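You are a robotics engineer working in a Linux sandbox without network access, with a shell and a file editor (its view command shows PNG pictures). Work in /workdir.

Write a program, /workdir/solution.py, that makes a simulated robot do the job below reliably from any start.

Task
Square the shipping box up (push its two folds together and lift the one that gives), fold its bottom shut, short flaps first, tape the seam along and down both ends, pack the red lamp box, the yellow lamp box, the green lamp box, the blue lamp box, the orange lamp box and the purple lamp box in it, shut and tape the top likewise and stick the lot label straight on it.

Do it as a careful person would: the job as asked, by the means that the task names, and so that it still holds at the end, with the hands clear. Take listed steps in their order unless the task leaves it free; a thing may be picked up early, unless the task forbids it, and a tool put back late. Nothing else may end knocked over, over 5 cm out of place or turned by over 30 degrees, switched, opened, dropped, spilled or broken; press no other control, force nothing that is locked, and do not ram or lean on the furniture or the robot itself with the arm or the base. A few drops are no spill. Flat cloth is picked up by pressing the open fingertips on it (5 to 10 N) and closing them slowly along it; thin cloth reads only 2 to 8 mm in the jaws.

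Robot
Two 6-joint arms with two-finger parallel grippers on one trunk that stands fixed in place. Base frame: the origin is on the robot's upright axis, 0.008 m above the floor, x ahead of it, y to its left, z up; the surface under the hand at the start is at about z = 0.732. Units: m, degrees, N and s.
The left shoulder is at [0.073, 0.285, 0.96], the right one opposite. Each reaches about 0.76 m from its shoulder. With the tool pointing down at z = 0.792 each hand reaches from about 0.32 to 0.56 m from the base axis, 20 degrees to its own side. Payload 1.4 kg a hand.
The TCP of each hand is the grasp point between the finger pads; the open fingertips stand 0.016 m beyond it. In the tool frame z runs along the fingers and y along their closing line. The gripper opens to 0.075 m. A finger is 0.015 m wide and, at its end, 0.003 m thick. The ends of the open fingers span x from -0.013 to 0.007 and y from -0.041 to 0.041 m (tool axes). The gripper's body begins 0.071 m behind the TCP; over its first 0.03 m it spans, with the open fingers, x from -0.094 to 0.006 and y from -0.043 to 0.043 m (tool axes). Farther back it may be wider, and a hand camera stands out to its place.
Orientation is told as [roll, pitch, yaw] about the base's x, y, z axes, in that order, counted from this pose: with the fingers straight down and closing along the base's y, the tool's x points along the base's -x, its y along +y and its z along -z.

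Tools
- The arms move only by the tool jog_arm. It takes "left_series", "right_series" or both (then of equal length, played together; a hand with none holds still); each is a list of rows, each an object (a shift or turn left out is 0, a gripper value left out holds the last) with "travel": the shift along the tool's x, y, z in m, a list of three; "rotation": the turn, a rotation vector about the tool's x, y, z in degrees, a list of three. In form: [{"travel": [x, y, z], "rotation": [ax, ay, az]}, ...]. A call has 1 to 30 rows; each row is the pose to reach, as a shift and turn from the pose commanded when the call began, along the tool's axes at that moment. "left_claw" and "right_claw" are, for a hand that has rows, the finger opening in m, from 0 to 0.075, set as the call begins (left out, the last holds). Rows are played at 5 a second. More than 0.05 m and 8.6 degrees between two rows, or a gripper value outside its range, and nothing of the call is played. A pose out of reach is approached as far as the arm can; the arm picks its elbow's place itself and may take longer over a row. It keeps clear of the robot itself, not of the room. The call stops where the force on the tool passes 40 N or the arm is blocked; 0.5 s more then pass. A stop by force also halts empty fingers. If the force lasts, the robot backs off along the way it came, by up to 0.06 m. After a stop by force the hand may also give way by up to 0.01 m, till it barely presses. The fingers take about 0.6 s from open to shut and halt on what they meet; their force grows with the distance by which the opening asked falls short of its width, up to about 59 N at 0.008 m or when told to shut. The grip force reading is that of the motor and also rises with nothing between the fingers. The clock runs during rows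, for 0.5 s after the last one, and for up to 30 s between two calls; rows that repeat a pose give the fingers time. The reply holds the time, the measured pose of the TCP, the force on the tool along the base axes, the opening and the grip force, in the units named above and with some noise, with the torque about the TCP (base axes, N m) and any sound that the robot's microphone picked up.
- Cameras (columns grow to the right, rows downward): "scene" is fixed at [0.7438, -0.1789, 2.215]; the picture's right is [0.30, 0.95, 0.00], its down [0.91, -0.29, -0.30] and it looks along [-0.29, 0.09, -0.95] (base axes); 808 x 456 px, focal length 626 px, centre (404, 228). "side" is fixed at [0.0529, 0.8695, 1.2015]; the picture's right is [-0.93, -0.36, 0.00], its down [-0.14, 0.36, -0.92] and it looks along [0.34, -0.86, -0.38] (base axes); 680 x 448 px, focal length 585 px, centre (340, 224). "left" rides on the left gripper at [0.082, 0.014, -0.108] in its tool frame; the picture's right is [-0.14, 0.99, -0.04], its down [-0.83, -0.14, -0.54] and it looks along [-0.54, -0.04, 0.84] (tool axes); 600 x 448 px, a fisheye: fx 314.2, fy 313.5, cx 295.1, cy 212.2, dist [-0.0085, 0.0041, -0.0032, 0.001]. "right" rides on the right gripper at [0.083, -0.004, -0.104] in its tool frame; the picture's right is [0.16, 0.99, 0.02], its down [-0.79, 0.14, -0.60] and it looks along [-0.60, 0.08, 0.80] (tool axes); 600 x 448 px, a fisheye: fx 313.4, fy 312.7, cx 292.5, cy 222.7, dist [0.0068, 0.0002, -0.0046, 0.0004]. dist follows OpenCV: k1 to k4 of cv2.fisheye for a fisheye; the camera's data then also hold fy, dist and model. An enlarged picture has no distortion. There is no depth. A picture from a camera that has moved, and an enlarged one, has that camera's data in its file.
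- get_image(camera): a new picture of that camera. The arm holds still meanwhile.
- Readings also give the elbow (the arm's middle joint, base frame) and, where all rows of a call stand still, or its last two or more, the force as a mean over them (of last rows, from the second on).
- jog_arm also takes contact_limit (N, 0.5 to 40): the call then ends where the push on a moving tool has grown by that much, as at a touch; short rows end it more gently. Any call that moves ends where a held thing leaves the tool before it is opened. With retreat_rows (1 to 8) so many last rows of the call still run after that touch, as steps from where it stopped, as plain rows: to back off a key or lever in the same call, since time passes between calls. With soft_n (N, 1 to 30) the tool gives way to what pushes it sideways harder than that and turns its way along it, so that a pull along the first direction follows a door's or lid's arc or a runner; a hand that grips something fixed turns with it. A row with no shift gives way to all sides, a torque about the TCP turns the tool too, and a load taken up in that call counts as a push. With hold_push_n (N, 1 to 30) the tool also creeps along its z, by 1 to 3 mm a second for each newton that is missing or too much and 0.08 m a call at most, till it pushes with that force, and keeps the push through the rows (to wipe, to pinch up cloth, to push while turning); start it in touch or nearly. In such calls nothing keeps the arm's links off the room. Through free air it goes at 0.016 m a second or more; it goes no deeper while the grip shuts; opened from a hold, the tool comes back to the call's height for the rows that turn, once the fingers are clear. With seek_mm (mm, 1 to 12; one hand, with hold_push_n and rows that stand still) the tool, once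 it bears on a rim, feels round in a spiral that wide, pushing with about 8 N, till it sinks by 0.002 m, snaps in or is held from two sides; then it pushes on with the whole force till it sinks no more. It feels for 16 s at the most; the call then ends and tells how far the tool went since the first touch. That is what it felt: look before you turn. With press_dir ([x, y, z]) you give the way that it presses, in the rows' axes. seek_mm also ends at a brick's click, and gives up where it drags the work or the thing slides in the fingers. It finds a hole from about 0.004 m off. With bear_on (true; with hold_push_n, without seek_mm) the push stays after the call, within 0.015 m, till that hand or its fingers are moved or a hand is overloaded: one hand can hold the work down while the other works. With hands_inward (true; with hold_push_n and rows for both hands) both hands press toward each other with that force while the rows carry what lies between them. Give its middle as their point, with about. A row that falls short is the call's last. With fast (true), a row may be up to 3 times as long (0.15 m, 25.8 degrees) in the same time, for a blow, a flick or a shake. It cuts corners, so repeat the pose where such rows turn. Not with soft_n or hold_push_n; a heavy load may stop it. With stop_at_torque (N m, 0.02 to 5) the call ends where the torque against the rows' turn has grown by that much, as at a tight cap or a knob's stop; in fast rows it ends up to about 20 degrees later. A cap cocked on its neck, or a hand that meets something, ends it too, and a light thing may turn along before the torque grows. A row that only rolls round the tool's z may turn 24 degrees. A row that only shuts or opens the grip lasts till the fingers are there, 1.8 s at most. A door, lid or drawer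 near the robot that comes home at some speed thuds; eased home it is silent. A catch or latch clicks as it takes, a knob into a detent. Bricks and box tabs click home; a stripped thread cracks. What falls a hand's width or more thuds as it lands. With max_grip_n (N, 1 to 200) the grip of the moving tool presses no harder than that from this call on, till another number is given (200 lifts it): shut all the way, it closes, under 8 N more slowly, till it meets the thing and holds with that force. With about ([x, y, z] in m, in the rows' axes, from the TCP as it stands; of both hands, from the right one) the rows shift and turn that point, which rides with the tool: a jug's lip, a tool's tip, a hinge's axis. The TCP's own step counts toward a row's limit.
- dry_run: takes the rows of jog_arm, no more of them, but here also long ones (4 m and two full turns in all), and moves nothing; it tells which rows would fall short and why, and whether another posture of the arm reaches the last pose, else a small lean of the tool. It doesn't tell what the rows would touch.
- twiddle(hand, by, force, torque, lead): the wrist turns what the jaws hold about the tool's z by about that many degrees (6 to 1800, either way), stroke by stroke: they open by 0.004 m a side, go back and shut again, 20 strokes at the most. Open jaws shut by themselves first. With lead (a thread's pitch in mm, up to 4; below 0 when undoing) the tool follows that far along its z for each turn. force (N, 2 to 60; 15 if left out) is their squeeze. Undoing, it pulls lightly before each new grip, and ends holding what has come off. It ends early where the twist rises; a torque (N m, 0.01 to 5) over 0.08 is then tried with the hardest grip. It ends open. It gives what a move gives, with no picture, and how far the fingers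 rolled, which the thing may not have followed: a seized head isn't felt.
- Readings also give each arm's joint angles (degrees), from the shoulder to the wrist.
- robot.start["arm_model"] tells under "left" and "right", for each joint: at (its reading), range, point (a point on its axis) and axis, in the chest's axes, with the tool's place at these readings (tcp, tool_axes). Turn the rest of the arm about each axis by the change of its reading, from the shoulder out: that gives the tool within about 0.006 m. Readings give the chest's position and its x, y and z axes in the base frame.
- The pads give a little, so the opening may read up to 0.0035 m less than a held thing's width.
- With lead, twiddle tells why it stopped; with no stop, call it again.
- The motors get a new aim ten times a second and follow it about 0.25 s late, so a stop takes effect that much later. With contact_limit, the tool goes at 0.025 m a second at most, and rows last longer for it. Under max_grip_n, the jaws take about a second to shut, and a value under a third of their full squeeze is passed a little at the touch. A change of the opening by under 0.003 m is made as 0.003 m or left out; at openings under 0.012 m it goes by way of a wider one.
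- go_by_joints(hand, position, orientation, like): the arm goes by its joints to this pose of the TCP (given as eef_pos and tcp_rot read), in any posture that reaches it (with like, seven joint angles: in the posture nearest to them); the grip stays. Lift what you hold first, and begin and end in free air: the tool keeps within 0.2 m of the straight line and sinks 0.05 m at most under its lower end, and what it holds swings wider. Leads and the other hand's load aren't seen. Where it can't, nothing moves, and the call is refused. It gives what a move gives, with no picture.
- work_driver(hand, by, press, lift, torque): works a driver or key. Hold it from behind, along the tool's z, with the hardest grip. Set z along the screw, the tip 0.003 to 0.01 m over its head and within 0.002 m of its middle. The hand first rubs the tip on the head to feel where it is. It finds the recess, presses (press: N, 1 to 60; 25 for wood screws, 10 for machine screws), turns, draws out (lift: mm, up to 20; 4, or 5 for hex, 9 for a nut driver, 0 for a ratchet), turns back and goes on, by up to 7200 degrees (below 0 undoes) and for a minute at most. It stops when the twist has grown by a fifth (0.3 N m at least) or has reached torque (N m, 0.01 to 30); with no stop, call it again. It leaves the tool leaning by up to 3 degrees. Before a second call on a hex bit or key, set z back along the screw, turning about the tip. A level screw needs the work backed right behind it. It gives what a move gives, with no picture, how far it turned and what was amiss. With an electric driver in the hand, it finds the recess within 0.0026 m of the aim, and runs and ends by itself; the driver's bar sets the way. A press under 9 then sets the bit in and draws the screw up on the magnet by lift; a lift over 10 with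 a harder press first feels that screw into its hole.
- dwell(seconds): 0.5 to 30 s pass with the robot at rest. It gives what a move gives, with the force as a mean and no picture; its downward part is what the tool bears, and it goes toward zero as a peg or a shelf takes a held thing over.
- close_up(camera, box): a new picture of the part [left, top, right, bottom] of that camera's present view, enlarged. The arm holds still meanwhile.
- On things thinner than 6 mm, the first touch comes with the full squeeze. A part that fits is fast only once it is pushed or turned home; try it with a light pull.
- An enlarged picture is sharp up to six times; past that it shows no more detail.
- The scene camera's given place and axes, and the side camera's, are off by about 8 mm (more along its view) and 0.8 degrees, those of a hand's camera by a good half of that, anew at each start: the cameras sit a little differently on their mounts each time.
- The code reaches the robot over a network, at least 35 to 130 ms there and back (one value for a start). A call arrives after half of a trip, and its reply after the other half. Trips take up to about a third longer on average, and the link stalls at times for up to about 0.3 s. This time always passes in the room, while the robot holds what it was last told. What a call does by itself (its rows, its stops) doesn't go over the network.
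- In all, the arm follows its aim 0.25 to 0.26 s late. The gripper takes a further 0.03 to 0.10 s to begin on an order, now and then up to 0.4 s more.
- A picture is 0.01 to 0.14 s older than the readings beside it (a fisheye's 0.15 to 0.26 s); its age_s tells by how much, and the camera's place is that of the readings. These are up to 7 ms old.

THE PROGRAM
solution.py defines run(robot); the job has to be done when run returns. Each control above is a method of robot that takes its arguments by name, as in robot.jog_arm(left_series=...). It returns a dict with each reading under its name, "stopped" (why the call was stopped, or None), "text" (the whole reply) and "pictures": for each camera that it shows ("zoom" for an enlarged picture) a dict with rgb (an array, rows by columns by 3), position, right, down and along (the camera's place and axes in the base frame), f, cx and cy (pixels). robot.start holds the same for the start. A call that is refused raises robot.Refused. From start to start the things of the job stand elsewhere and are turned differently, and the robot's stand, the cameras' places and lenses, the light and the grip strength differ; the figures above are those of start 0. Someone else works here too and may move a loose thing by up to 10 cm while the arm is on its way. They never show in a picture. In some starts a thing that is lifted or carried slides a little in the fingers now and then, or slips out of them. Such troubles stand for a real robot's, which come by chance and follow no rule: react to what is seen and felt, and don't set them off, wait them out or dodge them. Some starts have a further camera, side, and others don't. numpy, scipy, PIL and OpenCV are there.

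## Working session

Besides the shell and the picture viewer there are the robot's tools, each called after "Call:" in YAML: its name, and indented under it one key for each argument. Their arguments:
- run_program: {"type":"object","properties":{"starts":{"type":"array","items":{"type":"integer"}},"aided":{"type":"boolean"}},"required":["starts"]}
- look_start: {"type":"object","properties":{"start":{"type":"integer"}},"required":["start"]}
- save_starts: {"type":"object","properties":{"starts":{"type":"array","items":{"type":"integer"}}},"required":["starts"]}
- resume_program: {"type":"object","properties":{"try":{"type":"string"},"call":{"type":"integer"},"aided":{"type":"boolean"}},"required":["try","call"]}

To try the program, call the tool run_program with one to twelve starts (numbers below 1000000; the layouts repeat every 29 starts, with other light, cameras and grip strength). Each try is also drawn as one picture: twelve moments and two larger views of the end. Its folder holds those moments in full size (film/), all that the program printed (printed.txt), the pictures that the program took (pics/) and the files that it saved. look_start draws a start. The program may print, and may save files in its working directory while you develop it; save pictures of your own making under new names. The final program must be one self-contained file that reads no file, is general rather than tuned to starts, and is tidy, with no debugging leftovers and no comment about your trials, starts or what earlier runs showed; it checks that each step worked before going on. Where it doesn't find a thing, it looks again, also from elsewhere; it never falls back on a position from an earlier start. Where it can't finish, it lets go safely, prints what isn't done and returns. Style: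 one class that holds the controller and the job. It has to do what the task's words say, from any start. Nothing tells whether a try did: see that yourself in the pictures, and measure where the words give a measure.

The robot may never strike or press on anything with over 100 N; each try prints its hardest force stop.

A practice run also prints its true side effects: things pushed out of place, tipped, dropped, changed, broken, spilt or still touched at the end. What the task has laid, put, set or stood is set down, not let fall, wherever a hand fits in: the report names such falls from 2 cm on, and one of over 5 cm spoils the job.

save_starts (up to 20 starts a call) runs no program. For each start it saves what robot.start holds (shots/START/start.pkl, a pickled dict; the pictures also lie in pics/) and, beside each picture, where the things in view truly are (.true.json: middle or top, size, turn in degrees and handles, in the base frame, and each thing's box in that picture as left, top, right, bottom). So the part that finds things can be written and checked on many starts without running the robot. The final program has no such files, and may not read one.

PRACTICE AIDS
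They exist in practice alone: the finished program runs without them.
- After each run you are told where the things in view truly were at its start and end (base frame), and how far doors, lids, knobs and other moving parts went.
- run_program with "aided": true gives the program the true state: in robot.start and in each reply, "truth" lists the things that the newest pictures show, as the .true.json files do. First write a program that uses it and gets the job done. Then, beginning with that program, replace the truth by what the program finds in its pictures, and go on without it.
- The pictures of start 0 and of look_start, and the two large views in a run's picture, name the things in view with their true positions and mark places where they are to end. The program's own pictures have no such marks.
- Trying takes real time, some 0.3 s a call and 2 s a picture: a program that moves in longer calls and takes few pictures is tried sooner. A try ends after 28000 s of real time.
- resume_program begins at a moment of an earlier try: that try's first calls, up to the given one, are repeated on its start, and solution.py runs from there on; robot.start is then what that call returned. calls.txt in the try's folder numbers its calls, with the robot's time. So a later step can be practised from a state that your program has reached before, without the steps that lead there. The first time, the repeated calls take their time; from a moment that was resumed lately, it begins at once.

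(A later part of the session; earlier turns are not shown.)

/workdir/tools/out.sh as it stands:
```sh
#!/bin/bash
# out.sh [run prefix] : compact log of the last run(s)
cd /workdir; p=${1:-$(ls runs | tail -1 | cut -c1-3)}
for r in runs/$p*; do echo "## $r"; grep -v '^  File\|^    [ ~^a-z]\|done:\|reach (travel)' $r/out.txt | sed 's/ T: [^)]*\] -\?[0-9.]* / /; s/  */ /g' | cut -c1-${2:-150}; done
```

```bash
cd /workdir; ls; ls tries | tail -20
```

```text
cal
dev
exp
pics
py
runs
shots
solution.py
src
start0
tools
viewls: cannot access 'tries': No such file or directory
```

```bash
cd /workdir && cat src/00_head.py src/10_kin.py src/20_motion.py
```

```text
"""Erects, packs, tapes and labels a shipping box with two soft arms.

Units are m, degrees and N. A hand's pose is that of the point between its fingertips.
The box's axes are u (along the seam, to the robot's right), a (across it, away from
the robot) and up.
"""
import itertools
from collections import namedtuple
from contextlib import suppress
from functools import partial
from types import SimpleNamespace

import cv2
import numpy as np
from scipy.optimize import differential_evolution, least_squares
from scipy.spatial.distance import cdist
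from scipy.spatial.transform import Rotation

Aim = namedtuple("Aim", "p R force moment")
Block = namedtuple("Block", "centre R half")
Flap = namedtuple("Flap", "crease outward along slope skew")

X, Y, Z = np.eye(3)
ZERO = np.zeros(3)
HANDS = ("left", "right")
OTHER = {"left": "right", "right": "left"}
SIDE = {"left": 1, "right": -1}

# The robot.
JOINTS = [0, 1, 3, 4, 5, 6]
STIFFNESS = np.array([80, 80, 80, 10, 10, 10])  # N m per radian
SAG = np.array([[0, 0.26, 0, 0, 0, 0], [0, 0.15, 0.15, 0, 0, 0], [0, 0.04, 0.04, 0.4, 0, 0]])  # under each level link
DOWN = np.diag([-1.0, 1.0, -1.0])
TIP = 0.016
OPEN = 0.075
FINGER_TAPER = 13
BENT_ELBOW = 24
MAP_CORNER, MAP_CELL = np.array([0, -1]), 0.005

# The things.
LENGTH, WIDTH, HEIGHT, FLAP, BOARD = 0.22, 0.15, 0.111, 0.075, 0.004
ON_FLAPS, ON_BOTTOM = 0.1875, 0.115  # the height of its rim
FOLDS = np.array([[-LENGTH / 2 - 0.001, 0], [LENGTH / 2 + WIDTH + 0.002, 0]])
LAMP_SIDE, LAMP_HEIGHT, LAMP_WEIGHT = 0.046, 0.085, 0.4
HUES = {"red": 0, "yellow": 51, "green": 133, "blue": 220, "orange": 27, "purple": 267}
SLOTS = [(along, across) for across in (0.046, -0.018) for along in (-0.068, 0.068, 0)]
LABEL, FEEDER = np.array([0.06, 0.09, 0]), np.array([0.12, 0.118, 0.075])
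PAPER = np.array([1.08, 1.14, 1.3])  # its colour against that of the card
GUN_HALF, GUN_WEIGHT, GUN_CENTRE = 0.029, 4.7, np.array([0.05, 0.01, 0])
HANDLE = Block(np.array([-0.064, 0, 0]), np.eye(3), np.array([0.064, 0.011, 0.016]))
HUB, ROLLER = np.array([0.059, 0.029, 0]), np.array([0.166, -0.037, 0])


def vec(*values):
    return np.array(values, float)


def unit(v):
    return v / np.linalg.norm(v, axis=-1, keepdims=True)


def mix(angle, first, second):
    """The direction that lies angle degrees from first toward second."""
    return np.cos(np.radians(angle)) * first + np.sin(np.radians(angle)) * second


def spin(rotation_vector):
    return Rotation.from_rotvec(np.array(rotation_vector, float), degrees=True).as_matrix()


def unspin(R):
    return Rotation.from_matrix(R).as_rotvec(degrees=True)


def frame(z, y):
    """Axes with this z and a y as near to the given one as can be."""
    z = unit(z)
    y = unit(y - z * (y @ z))
    return np.stack([np.cross(y, z), y, z], 1)


def wrap(angle, period=360):
    return (angle + period / 2) % period - period / 2


def heading(v):
    return np.degrees(np.arctan2(v[1], v[0]))


def angle_about(first, second, axis):
    return np.degrees(np.arctan2(np.cross(first, second) @ axis, first @ second))


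def aim(p, R, force=ZERO, at=None):
    """A pose of a hand, with the force that it exerts at its tip or at another point."""
    return Aim(p, R, force, ZERO if at is None else np.cross(at - p, force))


def shifted(goal, by):
    """An aim that lies by this much from another, without its force."""
    return aim(goal.p + by, goal.R)


def alike(first, second):
    return np.linalg.norm(first.p - second.p) < 0.015 and np.linalg.norm(unspin(first.R @ second.R.T)) < 12


def title(name):
    return name + " lamp box" * (name in HUES)


def corners(block):
    signs = np.array(list(itertools.product((-1, 1), repeat=3)))
    return block.centre + signs * block.half @ block.R.T


def rod(start, end, radius):
    """Balls (x, y, z, radius) that fill a rod."""
    count = int(np.ceil(np.linalg.norm(np.subtract(end, start)) / max(0.012, radius))) + 1
    return np.c_[np.linspace(start, end, count), np.full(count, radius)]


def wire(blocks):
    """Small balls along the edges of blocks."""
    balls = []
    for block in blocks:
        ticks = [np.linspace(-1, 1, int(half / 0.012) + 2) if half > 0.003 else [0] for half in block.half]
        points = np.array([point for point in itertools.product(*ticks)
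                           if sum(abs(t) == 1 or len(line) == 1 for t, line in zip(point, ticks)) > 1])
        balls.append(np.c_[block.centre + points * block.half @ block.R.T, np.full(len(points), 0.002)])
    return np.vstack(balls)


def block_gap(balls, block):
    """The least distance from a block of each set of balls."""
    over = np.abs(block.R.T @ balls.reshape(-1, 4).T[:3] - (block.centre @ block.R)[:, None]) - block.half[:, None]
    distances = np.linalg.norm(np.maximum(over, 0), axis=0) + np.minimum(over.max(0), 0)
    return (distances.reshape(balls.shape[:-1]) - balls[..., 3]).min(-1)


def ball_gap(balls, others):
    """The least distance from the other balls of each set of balls."""
    distances = cdist(others[:, :3], balls.reshape(-1, 4)[:, :3])
    distances -= others[:, 3:]
    return (distances.min(0).reshape(balls.shape[:-1]) - balls[..., 3]).min(-1)


class BoxPacker:
    """The controller and the job."""

    def __init__(self, robot):
        self.robot = robot
        self.reply = robot.start
        self.random = np.random.default_rng(0)
        self.arms = {hand: self.read_arm(hand) for hand in HANDS}
        for hand, arm in self.arms.items():
            model = robot.start["arm_model"][hand]
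            axes = np.array(model["tool_axes"]).T
            tip = np.add(model["tcp"], robot.start["chest position"]) + TIP * axes[:, 2]
            arm.zero = arm.sign * (self.joints_for(hand, tip, axes)[0] - np.array(model["at"])[JOINTS])
            self.take_measured_as_commanded(hand)
        self.lenses = dict(robot.start["pictures"])
        self.camera_errors = {camera: np.zeros(6) for camera in self.lenses}
        self.mounts = {camera: self.mount_of(camera, picture) for camera, picture in self.lenses.items()}
        self.card = {}
        self.heard = []
        self.table = 0.74
        self.clutter = []
        self.inland = None
        self.places = {}
        self.home = None
        self.fold_heights = itertools.cycle((0.01, 0.0115, 0.0085, 0.0105, 0.013))
        self.rim = ON_FLAPS
        self.flaps = 0, 0, 0, 0
        self.obstacles = {
            "robot": [Block(vec(0.02, 0, 0.84), np.eye(3), vec(0.135, 0.455, 0.035)),
                      Block(vec(-0.05, 0, 1.3), np.eye(3), vec(0.05, 0.05, 0.45))],
            "room": [Block(vec(0.8, 0, 0.42), np.eye(3), vec(0.6, 1, 0.42)),
                     Block(vec(1.1, 0, 0.5), np.eye(3), vec(0.5, 1, 0.5)),
                     Block(vec(0, -1.12, 1), np.eye(3), vec(2, 0.5, 1))]}

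    # ------------------------------------------------------------------ the arms' geometry

    def read_arm(self, hand):
        """Link lengths and joint ranges from the robot's own model of an arm."""
        model = self.robot.start["arm_model"][hand]
        chest = np.array(self.robot.start["chest position"])
        points, axes = np.array(model["point"])[JOINTS] + chest, unit(np.array(model["axis"])[JOINTS])
        tool = np.array(model["tool_axes"]).T
        wrist = points[5] + axes[5] * ((points[4] - points[5]) @ axes[5])
        links = np.diff([*points[1:4], wrist], axis=0)
        low, high = np.array(model["range"], float)[JOINTS].T
        low[2] = BENT_ELBOW
        return SimpleNamespace(
            base=vec(*points[0, :2], points[1, 2]), shoulder=np.linalg.norm((points[1] - points[0])[:2]),
            links=np.linalg.norm(np.cross(links, axes[1]), axis=1),
            wrist=tool.T @ (wrist - chest - model["tcp"]) - TIP * Z, low=low + 1.5, high=high - 1.5,
            sign=np.sign([axes[0, 2], 1, 1, 1, axes[4] @ np.cross(axes[1], links[2]), axes[5] @ tool[:, 2]]),
            zero=np.zeros(6), offsets=np.zeros(6), shift=ZERO, claw=OPEN, load=None)

    def chain(self, hand, q):
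        """Joint points, joint axes, tip and tool axes at the joint angles q (one posture or many)."""
        arm = self.arms[hand]
        g = np.moveaxis(arm.zero + arm.sign * q, -1, 0)[..., None]
        out, across = mix(g[0], X, Y), mix(g[0], Y, -X)
        points = [arm.base + 0 * out, arm.base + arm.shoulder * out]
        for length, pitch in zip(arm.links, np.cumsum(g[1:4], axis=0)):
            along = mix(pitch, out, -Z)
            points.append(points[-1] + length * along)
        fifth = np.cross(across, along)
        z = mix(g[4], along, np.cross(fifth, along))
        x = mix(g[5], fifth, np.cross(z, fifth))
        R = np.stack([x, np.cross(z, x), z], -1)
        axes = np.stack([Z + 0 * out, across, across, across, fifth, z], -2) * arm.sign[:, None]
        return np.stack(points + points[-1:], -2), axes, points[-1] - R @ arm.wrist, R

    def joints_for(self, hand, p, R):
        """The joint angles at which a pose is read, and the room left to the joints' ends."""
        arm = self.arms[hand]
        wrist = p + R @ arm.wrist - arm.base
        azimuth = heading(wrist)
        out, across, z = mix(azimuth, X, Y), mix(azimuth, Y, -X), R[:, 2]
        along = unit(z - across * (z @ across))
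        fifth = np.cross(across, along)
        upper, fore, last = arm.links
        reach = wrist - last * along - arm.shoulder * out
        span = np.linalg.norm(reach)
        rise = heading((reach @ out, reach[2]))
        first, second = (np.degrees(np.arccos(np.clip((a * a + span * span - b * b) / (2 * a * span), -1, 1)))
                         for a, b in ((upper, fore), (fore, upper)))
        pitches = np.diff([0, -rise - first, second - rise, heading((along @ out, -along[2]))])
        g = vec(azimuth, *pitches, angle_about(along, z, fifth), angle_about(fifth, R[:, 0], z))
        middle = (arm.low + arm.high) / 2
        q = middle + wrap(arm.sign * (g - arm.zero) - middle)
        return q, min((q - arm.low).min(), (arm.high - q).min()) + 500 * min(0, upper + fore - span)

    def errors(self, hand, q):
        """How far the joints truly stand from their readings: by their zero errors and by sagging."""
        arm = self.arms[hand]
        pitches = np.cumsum((arm.zero + arm.sign * q)[..., 1:4], -1)
        return arm.offsets + np.cos(np.radians(pitches)) @ SAG

    def posture(self, hand, pose):
        """Like joints_for, for a pose that the hand is truly to take."""
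        arm = self.arms[hand]
        q, room = self.joints_for(hand, pose[0] - arm.shift, pose[1])
        beyond = room - min((q - arm.low).min(), (arm.high - q).min())
        q = q - self.errors(hand, q)
        return q, min((q - arm.low).min(), (arm.high - q).min()) + beyond

    def pose_at(self, hand, q):
        """Where the hand truly is when its joints read q."""
        arm = self.arms[hand]
        p, R = self.chain(hand, q + self.errors(hand, q))[2:]
        return aim(p + arm.shift, R)

    def read_pose(self, hand):
        R = Rotation.from_euler("xyz", self.reply[hand + "_tcp_rot"], degrees=True).as_matrix() @ DOWN
        return self.reply[hand + "_eef_pos"] + TIP * R[:, 2], R

    def joints(self, hand):
        return self.joints_for(hand, *self.read_pose(hand))[0]

    def pose(self, hand):
        return self.pose_at(hand, self.joints(hand))

    def opening(self, hand):
        return self.reply[hand + "_gripper_width"]

    def give(self, hand, q, goal):
        """How far the soft joints give under the aim's force and the hand's load."""
        points, axes, p, R = self.chain(hand, q + self.arms[hand].offsets)
        moments = np.cross(p - points, goal.force) + goal.moment
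        load = self.arms[hand].load
        if load:
            moments += np.cross(p + R @ load.centre - points, load.weight * Z)
        return np.degrees((axes * moments).sum(1) / STIFFNESS)

    def command(self, hand, goal):
        """The joint command for an aim. Out of reach, the tool leans to keep its working point in place."""
        arm = self.arms[hand]
        q, _ = self.posture(hand, goal)
        give = self.give(hand, q, goal)
        low, high = np.maximum(arm.low, arm.low - give), np.minimum(arm.high, arm.high - give)
        if (q < low).any() or (q > high).any():
            def miss(trial):
                p, R = self.pose_at(hand, trial)[:2]
                point = arm.load.point if arm.load else ZERO
                return np.r_[1000 * (p - goal.p + (R - goal.R) @ point), 0.25 * unspin(R @ goal.R.T)]
            q = least_squares(miss, np.clip(q, low + 0.1, high - 0.1), bounds=(low, high), max_nfev=25).x
        return np.clip(q + self.give(hand, q, goal), arm.low, arm.high)

    def room(self, hand, goal):
        """The degrees left to the joints' ends at an aim."""
        arm = self.arms[hand]
        q, room = self.posture(hand, goal)
        q = q + self.give(hand, q, goal)
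        return min(room, (q - arm.low).min(), (arm.high - q).min())

    def leaned(self, hand, goal, axis, angles):
        """The aim with the tool turned about an axis by the first of these angles that leaves the joints room."""
        best, most = goal, -np.inf
        for angle in angles:
            trial = goal._replace(R=spin(angle * axis) @ goal.R)
            room = self.room(hand, trial)
            if room > most:
                best, most = trial, room
            if room > 9:
                break
        return best

    def balls(self, hand, q, claw=None, loaded=True):
        """Balls that fill an arm, its hand and what that holds (one posture or many)."""
        arm = self.arms[hand]
        half = (arm.claw if claw is None else claw) / 2
        parts = [rod((-0.044, 0, -0.186), (-0.044, 0, -0.116), 0.031), [(0.088, 0, -0.129, 0.022)],
                 rod((-0.02, 0, -0.141), (0.07, 0, -0.131), 0.008)]
        parts += [rod((x, -0.033, -0.096), (x, 0.033, -0.096), 0.011) for x in (-0.004, -0.044, -0.084)]
        for side in (-1, 1):
            outline = vec((0.003, half + 0.02, -0.082), (0.003, half + 0.0015, -0.002),
                          (-0.006, half + 0.0015, -0.002), (-0.048, half + 0.008, -0.053),
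                          (-0.092, half + 0.012, -0.075), (0.003, half + 0.02, -0.082)) * (1, side, 1)
            parts += [rod(start, end, 0.0025)[1:] for start, end in zip(outline, outline[1:])]
        parts = np.vstack(parts + ([arm.load.balls] if arm.load and loaded else []))
        points, axes, p, R = self.chain(hand, q + arm.offsets)
        shoulder, elbow, forearm, wrist = (points[..., i, :] for i in range(1, 5))
        crook = elbow + 0.074 * mix(43, unit(forearm - elbow), np.cross(unit(forearm - elbow), axes[..., 1, :]))
        motor = wrist + 0.068 * np.cross(unit(wrist - forearm), axes[..., 1, :])
        links = np.concatenate([[shoulder - 0.05 * Z], np.linspace(shoulder, elbow, 7), np.linspace(crook, forearm, 7),
                                np.linspace(wrist, motor, 3)])
        centres = np.concatenate([np.moveaxis(links, 0, -2), p[..., None, :] + parts[:, :3] @ np.swapaxes(R, -1, -2)], -2)
        radii = np.r_[[0.045] * 8, 0.064, [0.039] * 6, [0.028] * 3, parts[:, 3]]
        return np.concatenate([centres + arm.shift, np.broadcast_to(radii, centres.shape[:-1])[..., None]], -1)

    @staticmethod
    def on_map(field, points):
        cells = np.clip(np.round((points[..., :2] - MAP_CORNER) / MAP_CELL).astype(int), 0, np.array(field.shape) - 1)
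        return field[cells[..., 0], cells[..., 1]]

    def gap(self, balls, ignore=()):
        """How far sets of balls keep from the obstacles."""
        gaps = [block_gap(balls, block) for name, blocks in self.obstacles.items() if name not in ignore
                for block in blocks]
        for field, height in self.clutter:
            above = np.maximum(balls[..., 2] - self.table - height, 0)
            gaps.append((np.hypot(self.on_map(field, balls), above) - balls[..., 3]).min(-1))
        return np.min(gaps, 0)

    def clearance(self, hand, q, ignore=(), claw=None, touch=()):
        """How far postures keep from the obstacles, from the arm itself and from the space that the other arm needs.

        The fingers and what they hold may touch the obstacles named in touch.
        """
        balls = self.balls(hand, q, claw)
        apart = np.linalg.norm(balls[..., :8, None, :3] - balls[..., None, 18::2, :3], axis=-1)
        gaps = [self.gap(balls[..., 2:, :], (*ignore, *touch)),
                (apart - balls[..., :8, 3:] - balls[..., None, 18::2, 3]).min((-1, -2))]
        body = balls[..., balls.reshape(-1, *balls.shape[-2:])[0, :, 3] > 0.005, :]
        gaps += [block_gap(body, block) for name in touch for block in self.obstacles[name]]
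        if "arm" not in ignore:
            gaps.append(ball_gap(balls, self.balls(OTHER[hand], self.arms[OTHER[hand]].commanded)) - 0.02)
        return np.min(gaps, 0)

    def ease(self, hand, aims, ignore=(), claw=None, touch=("table",)):
        """How well a hand can take these aims: 1 with room to spare, below 0 where it can't."""
        room = min(self.room(hand, goal) for goal in aims)
        if room < -15:
            return room / 5
        gap = self.clearance(hand, np.array([self.posture(hand, goal)[0] for goal in aims]), ignore, claw, touch).min()
        return min(1, room / 8) / 2 + min(1, gap / 0.015) / 2 + min(0, room / 8, gap / 0.008)

    def ease_of_both(self, steps, ignore):
        return min(self.ease(hand, [aims[hand] for aims in steps], ("arm", *ignore), 0) for hand in HANDS)

    # ------------------------------------------------------------------ moving

    def call(self, tool, **arguments):
        reply = getattr(self.robot, tool)(**arguments)
        if "left_eef_pos" in reply:
            self.reply = reply
        self.heard += str(reply.get("heard", "")).replace(",", " ").split()
        return reply

    @staticmethod
    def expect(condition, trouble):
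        if not condition:
            raise RuntimeError(trouble)

    @staticmethod
    def insist(attempt, trouble, times=3):
        """Repeats an attempt till it gives a result."""
        for _ in range(times):
            result = attempt()
            if result:
                return result
            P("   AGAIN:", trouble)
        raise RuntimeError(trouble)

    def take_measured_as_commanded(self, hand):
        arm = self.arms[hand]
        arm.commanded, arm.goal, arm.in_step = self.joints(hand), self.pose(hand), False

    def play(self, rows, claws=None, **options):
        """Plays joint commands, as many for one hand as for the other."""
        rows = {hand: np.vstack([self.arms[hand].commanded, q]) for hand, q in rows.items()}
        pieces = 1
        for hand, q in rows.items():
            p, R = self.chain(hand, np.linspace(q[:-1], q[1:], 11))[2:]
            shifts = np.linalg.norm(np.diff(p, axis=0), axis=2)
            turns = np.degrees(np.linalg.norm(np.diff(R, axis=0), axis=(2, 3))) / np.sqrt(2)
            pieces = np.maximum(pieces, np.ceil(10 * np.maximum(shifts / 0.045, turns / 8).max(0)))
            self.arms[hand].claw = (claws or {}).get(hand, self.arms[hand].claw)
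        rows = {hand: np.vstack([np.linspace(a, b, int(n) + 1)[1:] for a, b, n in zip(q, q[1:], pieces)])
                for hand, q in rows.items()}
        done = 0
        while done < pieces.sum():
            arguments = {hand + "_claw": float(claw) for hand, claw in (claws or {}).items()}
            for hand, q in rows.items():
                arm = self.arms[hand]
                origin, axes = self.chain(hand, arm.commanded)[2:]
                p, R = self.chain(hand, q[done:done + 30])[2:]
                travels = (p - TIP * R[:, :, 2] - origin) @ axes + TIP * Z
                arguments[hand + "_series"] = [{"travel": travel.tolist(), "rotation": turn.tolist()}
                                               for travel, turn in zip(travels, unspin(axes.T @ R))]
                arm.commanded = q[done:done + 30][-1]
            resting = {hand: self.joints(hand) for hand in HANDS if hand not in rows}
            reply = self.call("jog_arm", **arguments, **options)
            stopped = reply["stopped"] or ("out of reach" if "out of reach" in reply["text"] else None)
            if stopped:
                self.recover(resting if reply["stopped"] else {}, rows)
            self.check_loads()
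            if stopped:
                self.expect("held thing" in stopped, "a move was cut short: " + stopped)
                done += int(stopped.split()[3]) - 1 if stopped.split()[3].isdigit() else 29
                return self.play({hand: q[min(done, len(q) - 1):] for hand, q in rows.items()}, claws, **options)
            done += 30

    def recover(self, resting, moving):
        """A stop makes both arms stay where they are. A hand that was resting on something then presses on it again."""
        self.call("dwell", seconds=0.8)
        for hand in moving:
            self.take_measured_as_commanded(hand)
        for hand, q in resting.items():
            arm = self.arms[hand]
            pressing, arm.commanded, arm.in_step = arm.commanded, q, False
            self.play({hand: [pressing]})

    def check_loads(self):
        for hand, arm in self.arms.items():
            if arm.load and arm.load.weight and self.opening(hand) < 0.014:
                self.places[arm.load.name][:2], arm.load = self.pose(hand).p[:2], None
                raise InterruptedError(f"a thing has slipped out of the {hand} hand")

    def between(self, ways, step, turn, starts=None):
        """Aims at most a step and a turn apart, on straight lines through each hand's aims."""
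        last = dict(starts or {hand: self.arms[hand].goal for hand in ways})
        rows = {hand: [] for hand in ways}
        for goals in zip(*ways.values()):
            turns = [unspin(goal.R @ last[hand].R.T) for hand, goal in zip(ways, goals)]
            count = max(max(np.linalg.norm(goal.p - last[hand].p) / step, np.linalg.norm(by) / turn)
                        for hand, goal, by in zip(ways, goals, turns))
            for hand, goal, by in zip(ways, goals, turns):
                start, last[hand] = last[hand], goal
                for share in np.linspace(0, 1, max(1, int(np.ceil(count - 1e-6))) + 1)[1:]:
                    blend = Aim(*(a + share * (b - a) for a, b in zip(start, goal)))
                    rows[hand].append(blend._replace(R=spin(share * by) @ start.R))
        return rows

    def move(self, ways, step=0.015, turn=6, claws=None):
        """Moves one hand or both on straight lines through lists of aims."""
        rows = self.between(ways, step, turn)
        self.play({hand: [self.command(hand, row) for row in rows[hand]] for hand in ways}, claws)
        for hand, way in ways.items():
            self.arms[hand].goal = way[-1]

    def move_both(self, steps, step=0.01, turn=4):
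        self.move({hand: [aims[hand] for aims in steps] for hand in HANDS}, step, turn)

    def grip(self, hand, claw, force=200):
        goal = self.arms[hand].goal
        self.play({hand: [self.command(hand, goal)] * 3}, {hand: claw}, max_grip_n=force)
        self.arms[hand].goal = goal

    def route(self, hand, start, end, margin=0.02):
        """Postures that lead clear of everything from start to end."""
        arm = self.arms[hand]
        ends = np.array([start, end])
        tips, slack = self.pose_at(hand, ends).p, self.clearance(hand, ends) - 0.002

        def free(a, b):
            q = np.linspace(a, b, int(np.abs(b - a).max() / 3) + 3)
            away = np.linalg.norm(self.pose_at(hand, q).p[:, None] - tips, axis=2)
            return (self.clearance(hand, q) >= np.minimum(margin, (slack + 0.15 * away).min(1))).all()

        if free(start, end):
            return [end]
        for lift in (0.05, 0.1, 0.16):
            raised = [self.command(hand, shifted(self.pose_at(hand, q), (tips[:, 2].max() + lift - tip[2]) * Z))
                      for q, tip in zip(ends, tips)]
            if free(start, raised[0]) and free(*raised) and free(raised[1], end):
                return [*raised, end]
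        for spread in (15, 30, 45):
            vias = start + self.random.random((300, 1)) * (end - start) + self.random.normal(0, spread, (300, 6))
            vias = np.clip(vias, arm.low + 3, arm.high - 3)
            vias = vias[(self.clearance(hand, vias) > margin) & self.faces_outward(hand, vias)]
            from_start, to_end = [], []
            for via in sorted(vias, key=lambda q: np.linalg.norm((ends - q) * (1, 1, 1, 1, 1, 0.3), axis=1).sum())[:40]:
                leaves, arrives = free(start, via), free(via, end)
                if leaves and arrives:
                    return [via, end]
                from_start += [via] * int(leaves)
                to_end += [via] * int(arrives)
            for first, second in itertools.product(from_start[:5], to_end[:5]):
                if free(first, second):
                    return [first, second, end]
        if margin > 0.005:
            return self.route(hand, start, end, margin / 2)
        raise RuntimeError(f"the {hand} arm finds no clear way")

    def faces_outward(self, hand, q):
        """Whether the wrist lies well ahead of the arm's upright axis, where its posture is plain."""
        wrist = self.chain(hand, q)[0][..., 4, :] - self.arms[hand].base
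        return (wrist * mix(q[..., :1], X, Y)).sum(-1) > 0.09

    def travel(self, hand, goal, claw=None):
        """Takes a hand through free air to an aim."""
        arm = self.arms[hand]
        if not arm.in_step:
            self.fall_in_step(hand)
        arm.claw = arm.claw if claw is None else claw
        end = self.command(hand, goal)
        sag = self.give(hand, end, goal)
        way = self.route(hand, self.joints(hand), end - sag)
        way = [np.clip(q + self.give(hand, q, goal), arm.low, arm.high) for q in way[:-1]] + [end]
        self.play({hand: way}, None if claw is None else {hand: claw})
        arm.goal = goal
        if not arm.in_step:
            self.fall_in_step(hand)

    def fall_in_step(self, hand):
        """Rows count from the pose last commanded: after a stop, this makes that pose known again."""
        arm = self.arms[hand]
        q = np.clip(arm.commanded, arm.low, arm.high)
        p, R = self.chain(hand, q)[2:]
        try:
            reply = self.call("go_by_joints", hand=hand, position=(p - TIP * R[:, 2]).tolist(),
                              orientation=Rotation.from_matrix(R @ DOWN).as_euler("xyz", degrees=True).tolist(),
                              like=np.insert(q, 2, 0).tolist())
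        except self.robot.Refused:
            return
        arm.commanded, arm.in_step = q, not reply["stopped"]

    def stand_back(self, hand, points=None):
        """Folds an arm away to where it hides the least of the table, or of these points, from the scene camera."""
        if points is None:
            points = self.patch(vec(0.5, 0, self.table), 0.22, 0.55, 0.055).reshape(-1, 3)
        eye = self.camera_pose("scene")[0]
        rays = unit(np.asarray(points) - eye)
        q = np.array([(SIDE[hand] * swing, lift, bend, nod, 90, 0) for swing in range(-30, 121, 15)
                      for lift, bend, nod in ((-25, 110, 75), (-40, 112, 72), (-55, 108, 78))], float)
        q = q[self.clearance(hand, q) > 0.025]
        balls = self.balls(hand, q)
        misses = np.linalg.norm(np.cross(balls[:, :, None, :3] - eye, rays), axis=-1) - balls[:, :, 3:]
        hidden = (misses.min(1) < 0.02).mean(1)
        far = np.abs(q - self.joints(hand)).max(1)
        near = self.pose_at(hand, q).p[:, 1] * SIDE[hand] < 0.25
        self.travel(hand, self.pose_at(hand, q[np.argmin(hidden + 0.05 * near + far / 5000)]))
```

```bash
cd /workdir && for n in 1 3 4 8 10 12; do echo == $n; bash tools/out.sh 110_start$n 220 | tail -12; done
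```

```text
== 1
[428] reach -18.4 left [ 57. 65. 14. 68. 168. 78.]
[429] !! the left forearm leant on something, up to 10 N
 seat [-0.0001 -0.0003 -0.0001 0.1556 -0.5221 -0.0058] 0.65
 roll [ 3.1 -14.2 -0.3] 0.34
[432] !! left hand out of reach, approached as far as the arm can: row 4 (row 4: the arm would meet the other arm; short by 0.005 m and 1.0 degrees)
[432] !! the left forearm leant on something, up to 13 N
[433] !! the left forearm leant on something, up to 7 N
ABORT work
RuntimeError: a move was cut short: out of reach


== [433] t=902.2 end
== 3
 box [ 0.479 -0.02 -60.172 92.04 89.785 90.08 90. 90. ] 0.95
[408] !! the left forearm leant on something, up to 7 N
[408] reach -29.8 left [ 53. 68. 13. 57. 165. 66.]
 seat [-0.0004 0. 0. 0.1799 -0.5907 -0.1231] 0.76
 roll [ 2.3 12.3 -1. ] 0.61
[412] !! left hand out of reach, approached as far as the arm can: row 1 (row 1: the arm would meet the other arm; short by 0.006 m and 1.0 degrees)
[412] !! the left forearm leant on something, up to 7 N
ABORT work
RuntimeError: a move was cut short: out of reach


== [413] t=832.9 end
== 4
[481] !! the left forearm leant on something, up to 9 N
[482] !! the left forearm leant on something, up to 6 N
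 seat [-0.0002 -0.0001 -0. 0.0612 -0.3943 -0.0305] 0.74
 roll [-2.8 2.6 -0.4] 0.76
[485] !! left hand out of reach, approached as far as the arm can: row 4 (row 4: the arm would meet the other arm; short by 0.004 m and 1.0 degrees)
[485] !! the left forearm leant on something, up to 8 N
[486] !! the left forearm leant on something, up to 8 N
ABORT work
RuntimeError: a move was cut short: out of reach


== [486] t=952.2 end
== 8
 box [ 0.476 -0.019 -60.545 91.166 89.768 89.813 90. 89.739] 1.0
[427] !! the left forearm leant on something, up to 5 N
[427] reach -26.2 left [ 54. 66. 14. 58. 163. 68.]
 seat [0. 0. 0. 0. 0. 0.] 0.0
 roll [-3.3 0.8 -0.3] 0.52
[431] !! left hand out of reach, approached as far as the arm can: row 2 (row 2: the arm would meet the other arm; short by 0.004 m and 1.0 degrees)
[431] !! the left forearm leant on something, up to 5 N
ABORT work
RuntimeError: a move was cut short: out of reach


== [432] t=856.2 end
== 10
[431] !! the left forearm leant on something, up to 8 N
[432] !! the left forearm leant on something, up to 5 N
 seat [ 0. 0.0001 0. 0.0282 -0.8538 -0.3073] 0.76
 roll [ 6.8 2.3 -0.1] 0.57
[435] !! left hand out of reach, approached as far as the arm can: row 3 (row 3: the arm would meet the other arm; short by 0.003 m and 1.0 degrees)
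[435] !! the left forearm leant on something, up to 12 N
[436] !! the left forearm leant on something, up to 9 N
ABORT work
RuntimeError: a move was cut short: out of reach


== [436] t=871.4 end
== 12
[428] reach -18.4 left [ 57. 65. 14. 68. 168. 78.]
[429] !! the left forearm leant on something, up to 10 N
 seat [-0.0001 -0.0003 -0.0001 0.1556 -0.5221 -0.0058] 0.65
 roll [ 3.1 -14.2 -0.3] 0.34
[432] !! left hand out of reach, approached as far as the arm can: row 4 (row 4: the arm would meet the other arm; short by 0.005 m and 1.0 degrees)
[432] !! the left forearm leant on something, up to 13 N
[433] !! the left forearm leant on something, up to 7 N
ABORT work
RuntimeError: a move was cut short: out of reach


== [433] t=902.2 end
```

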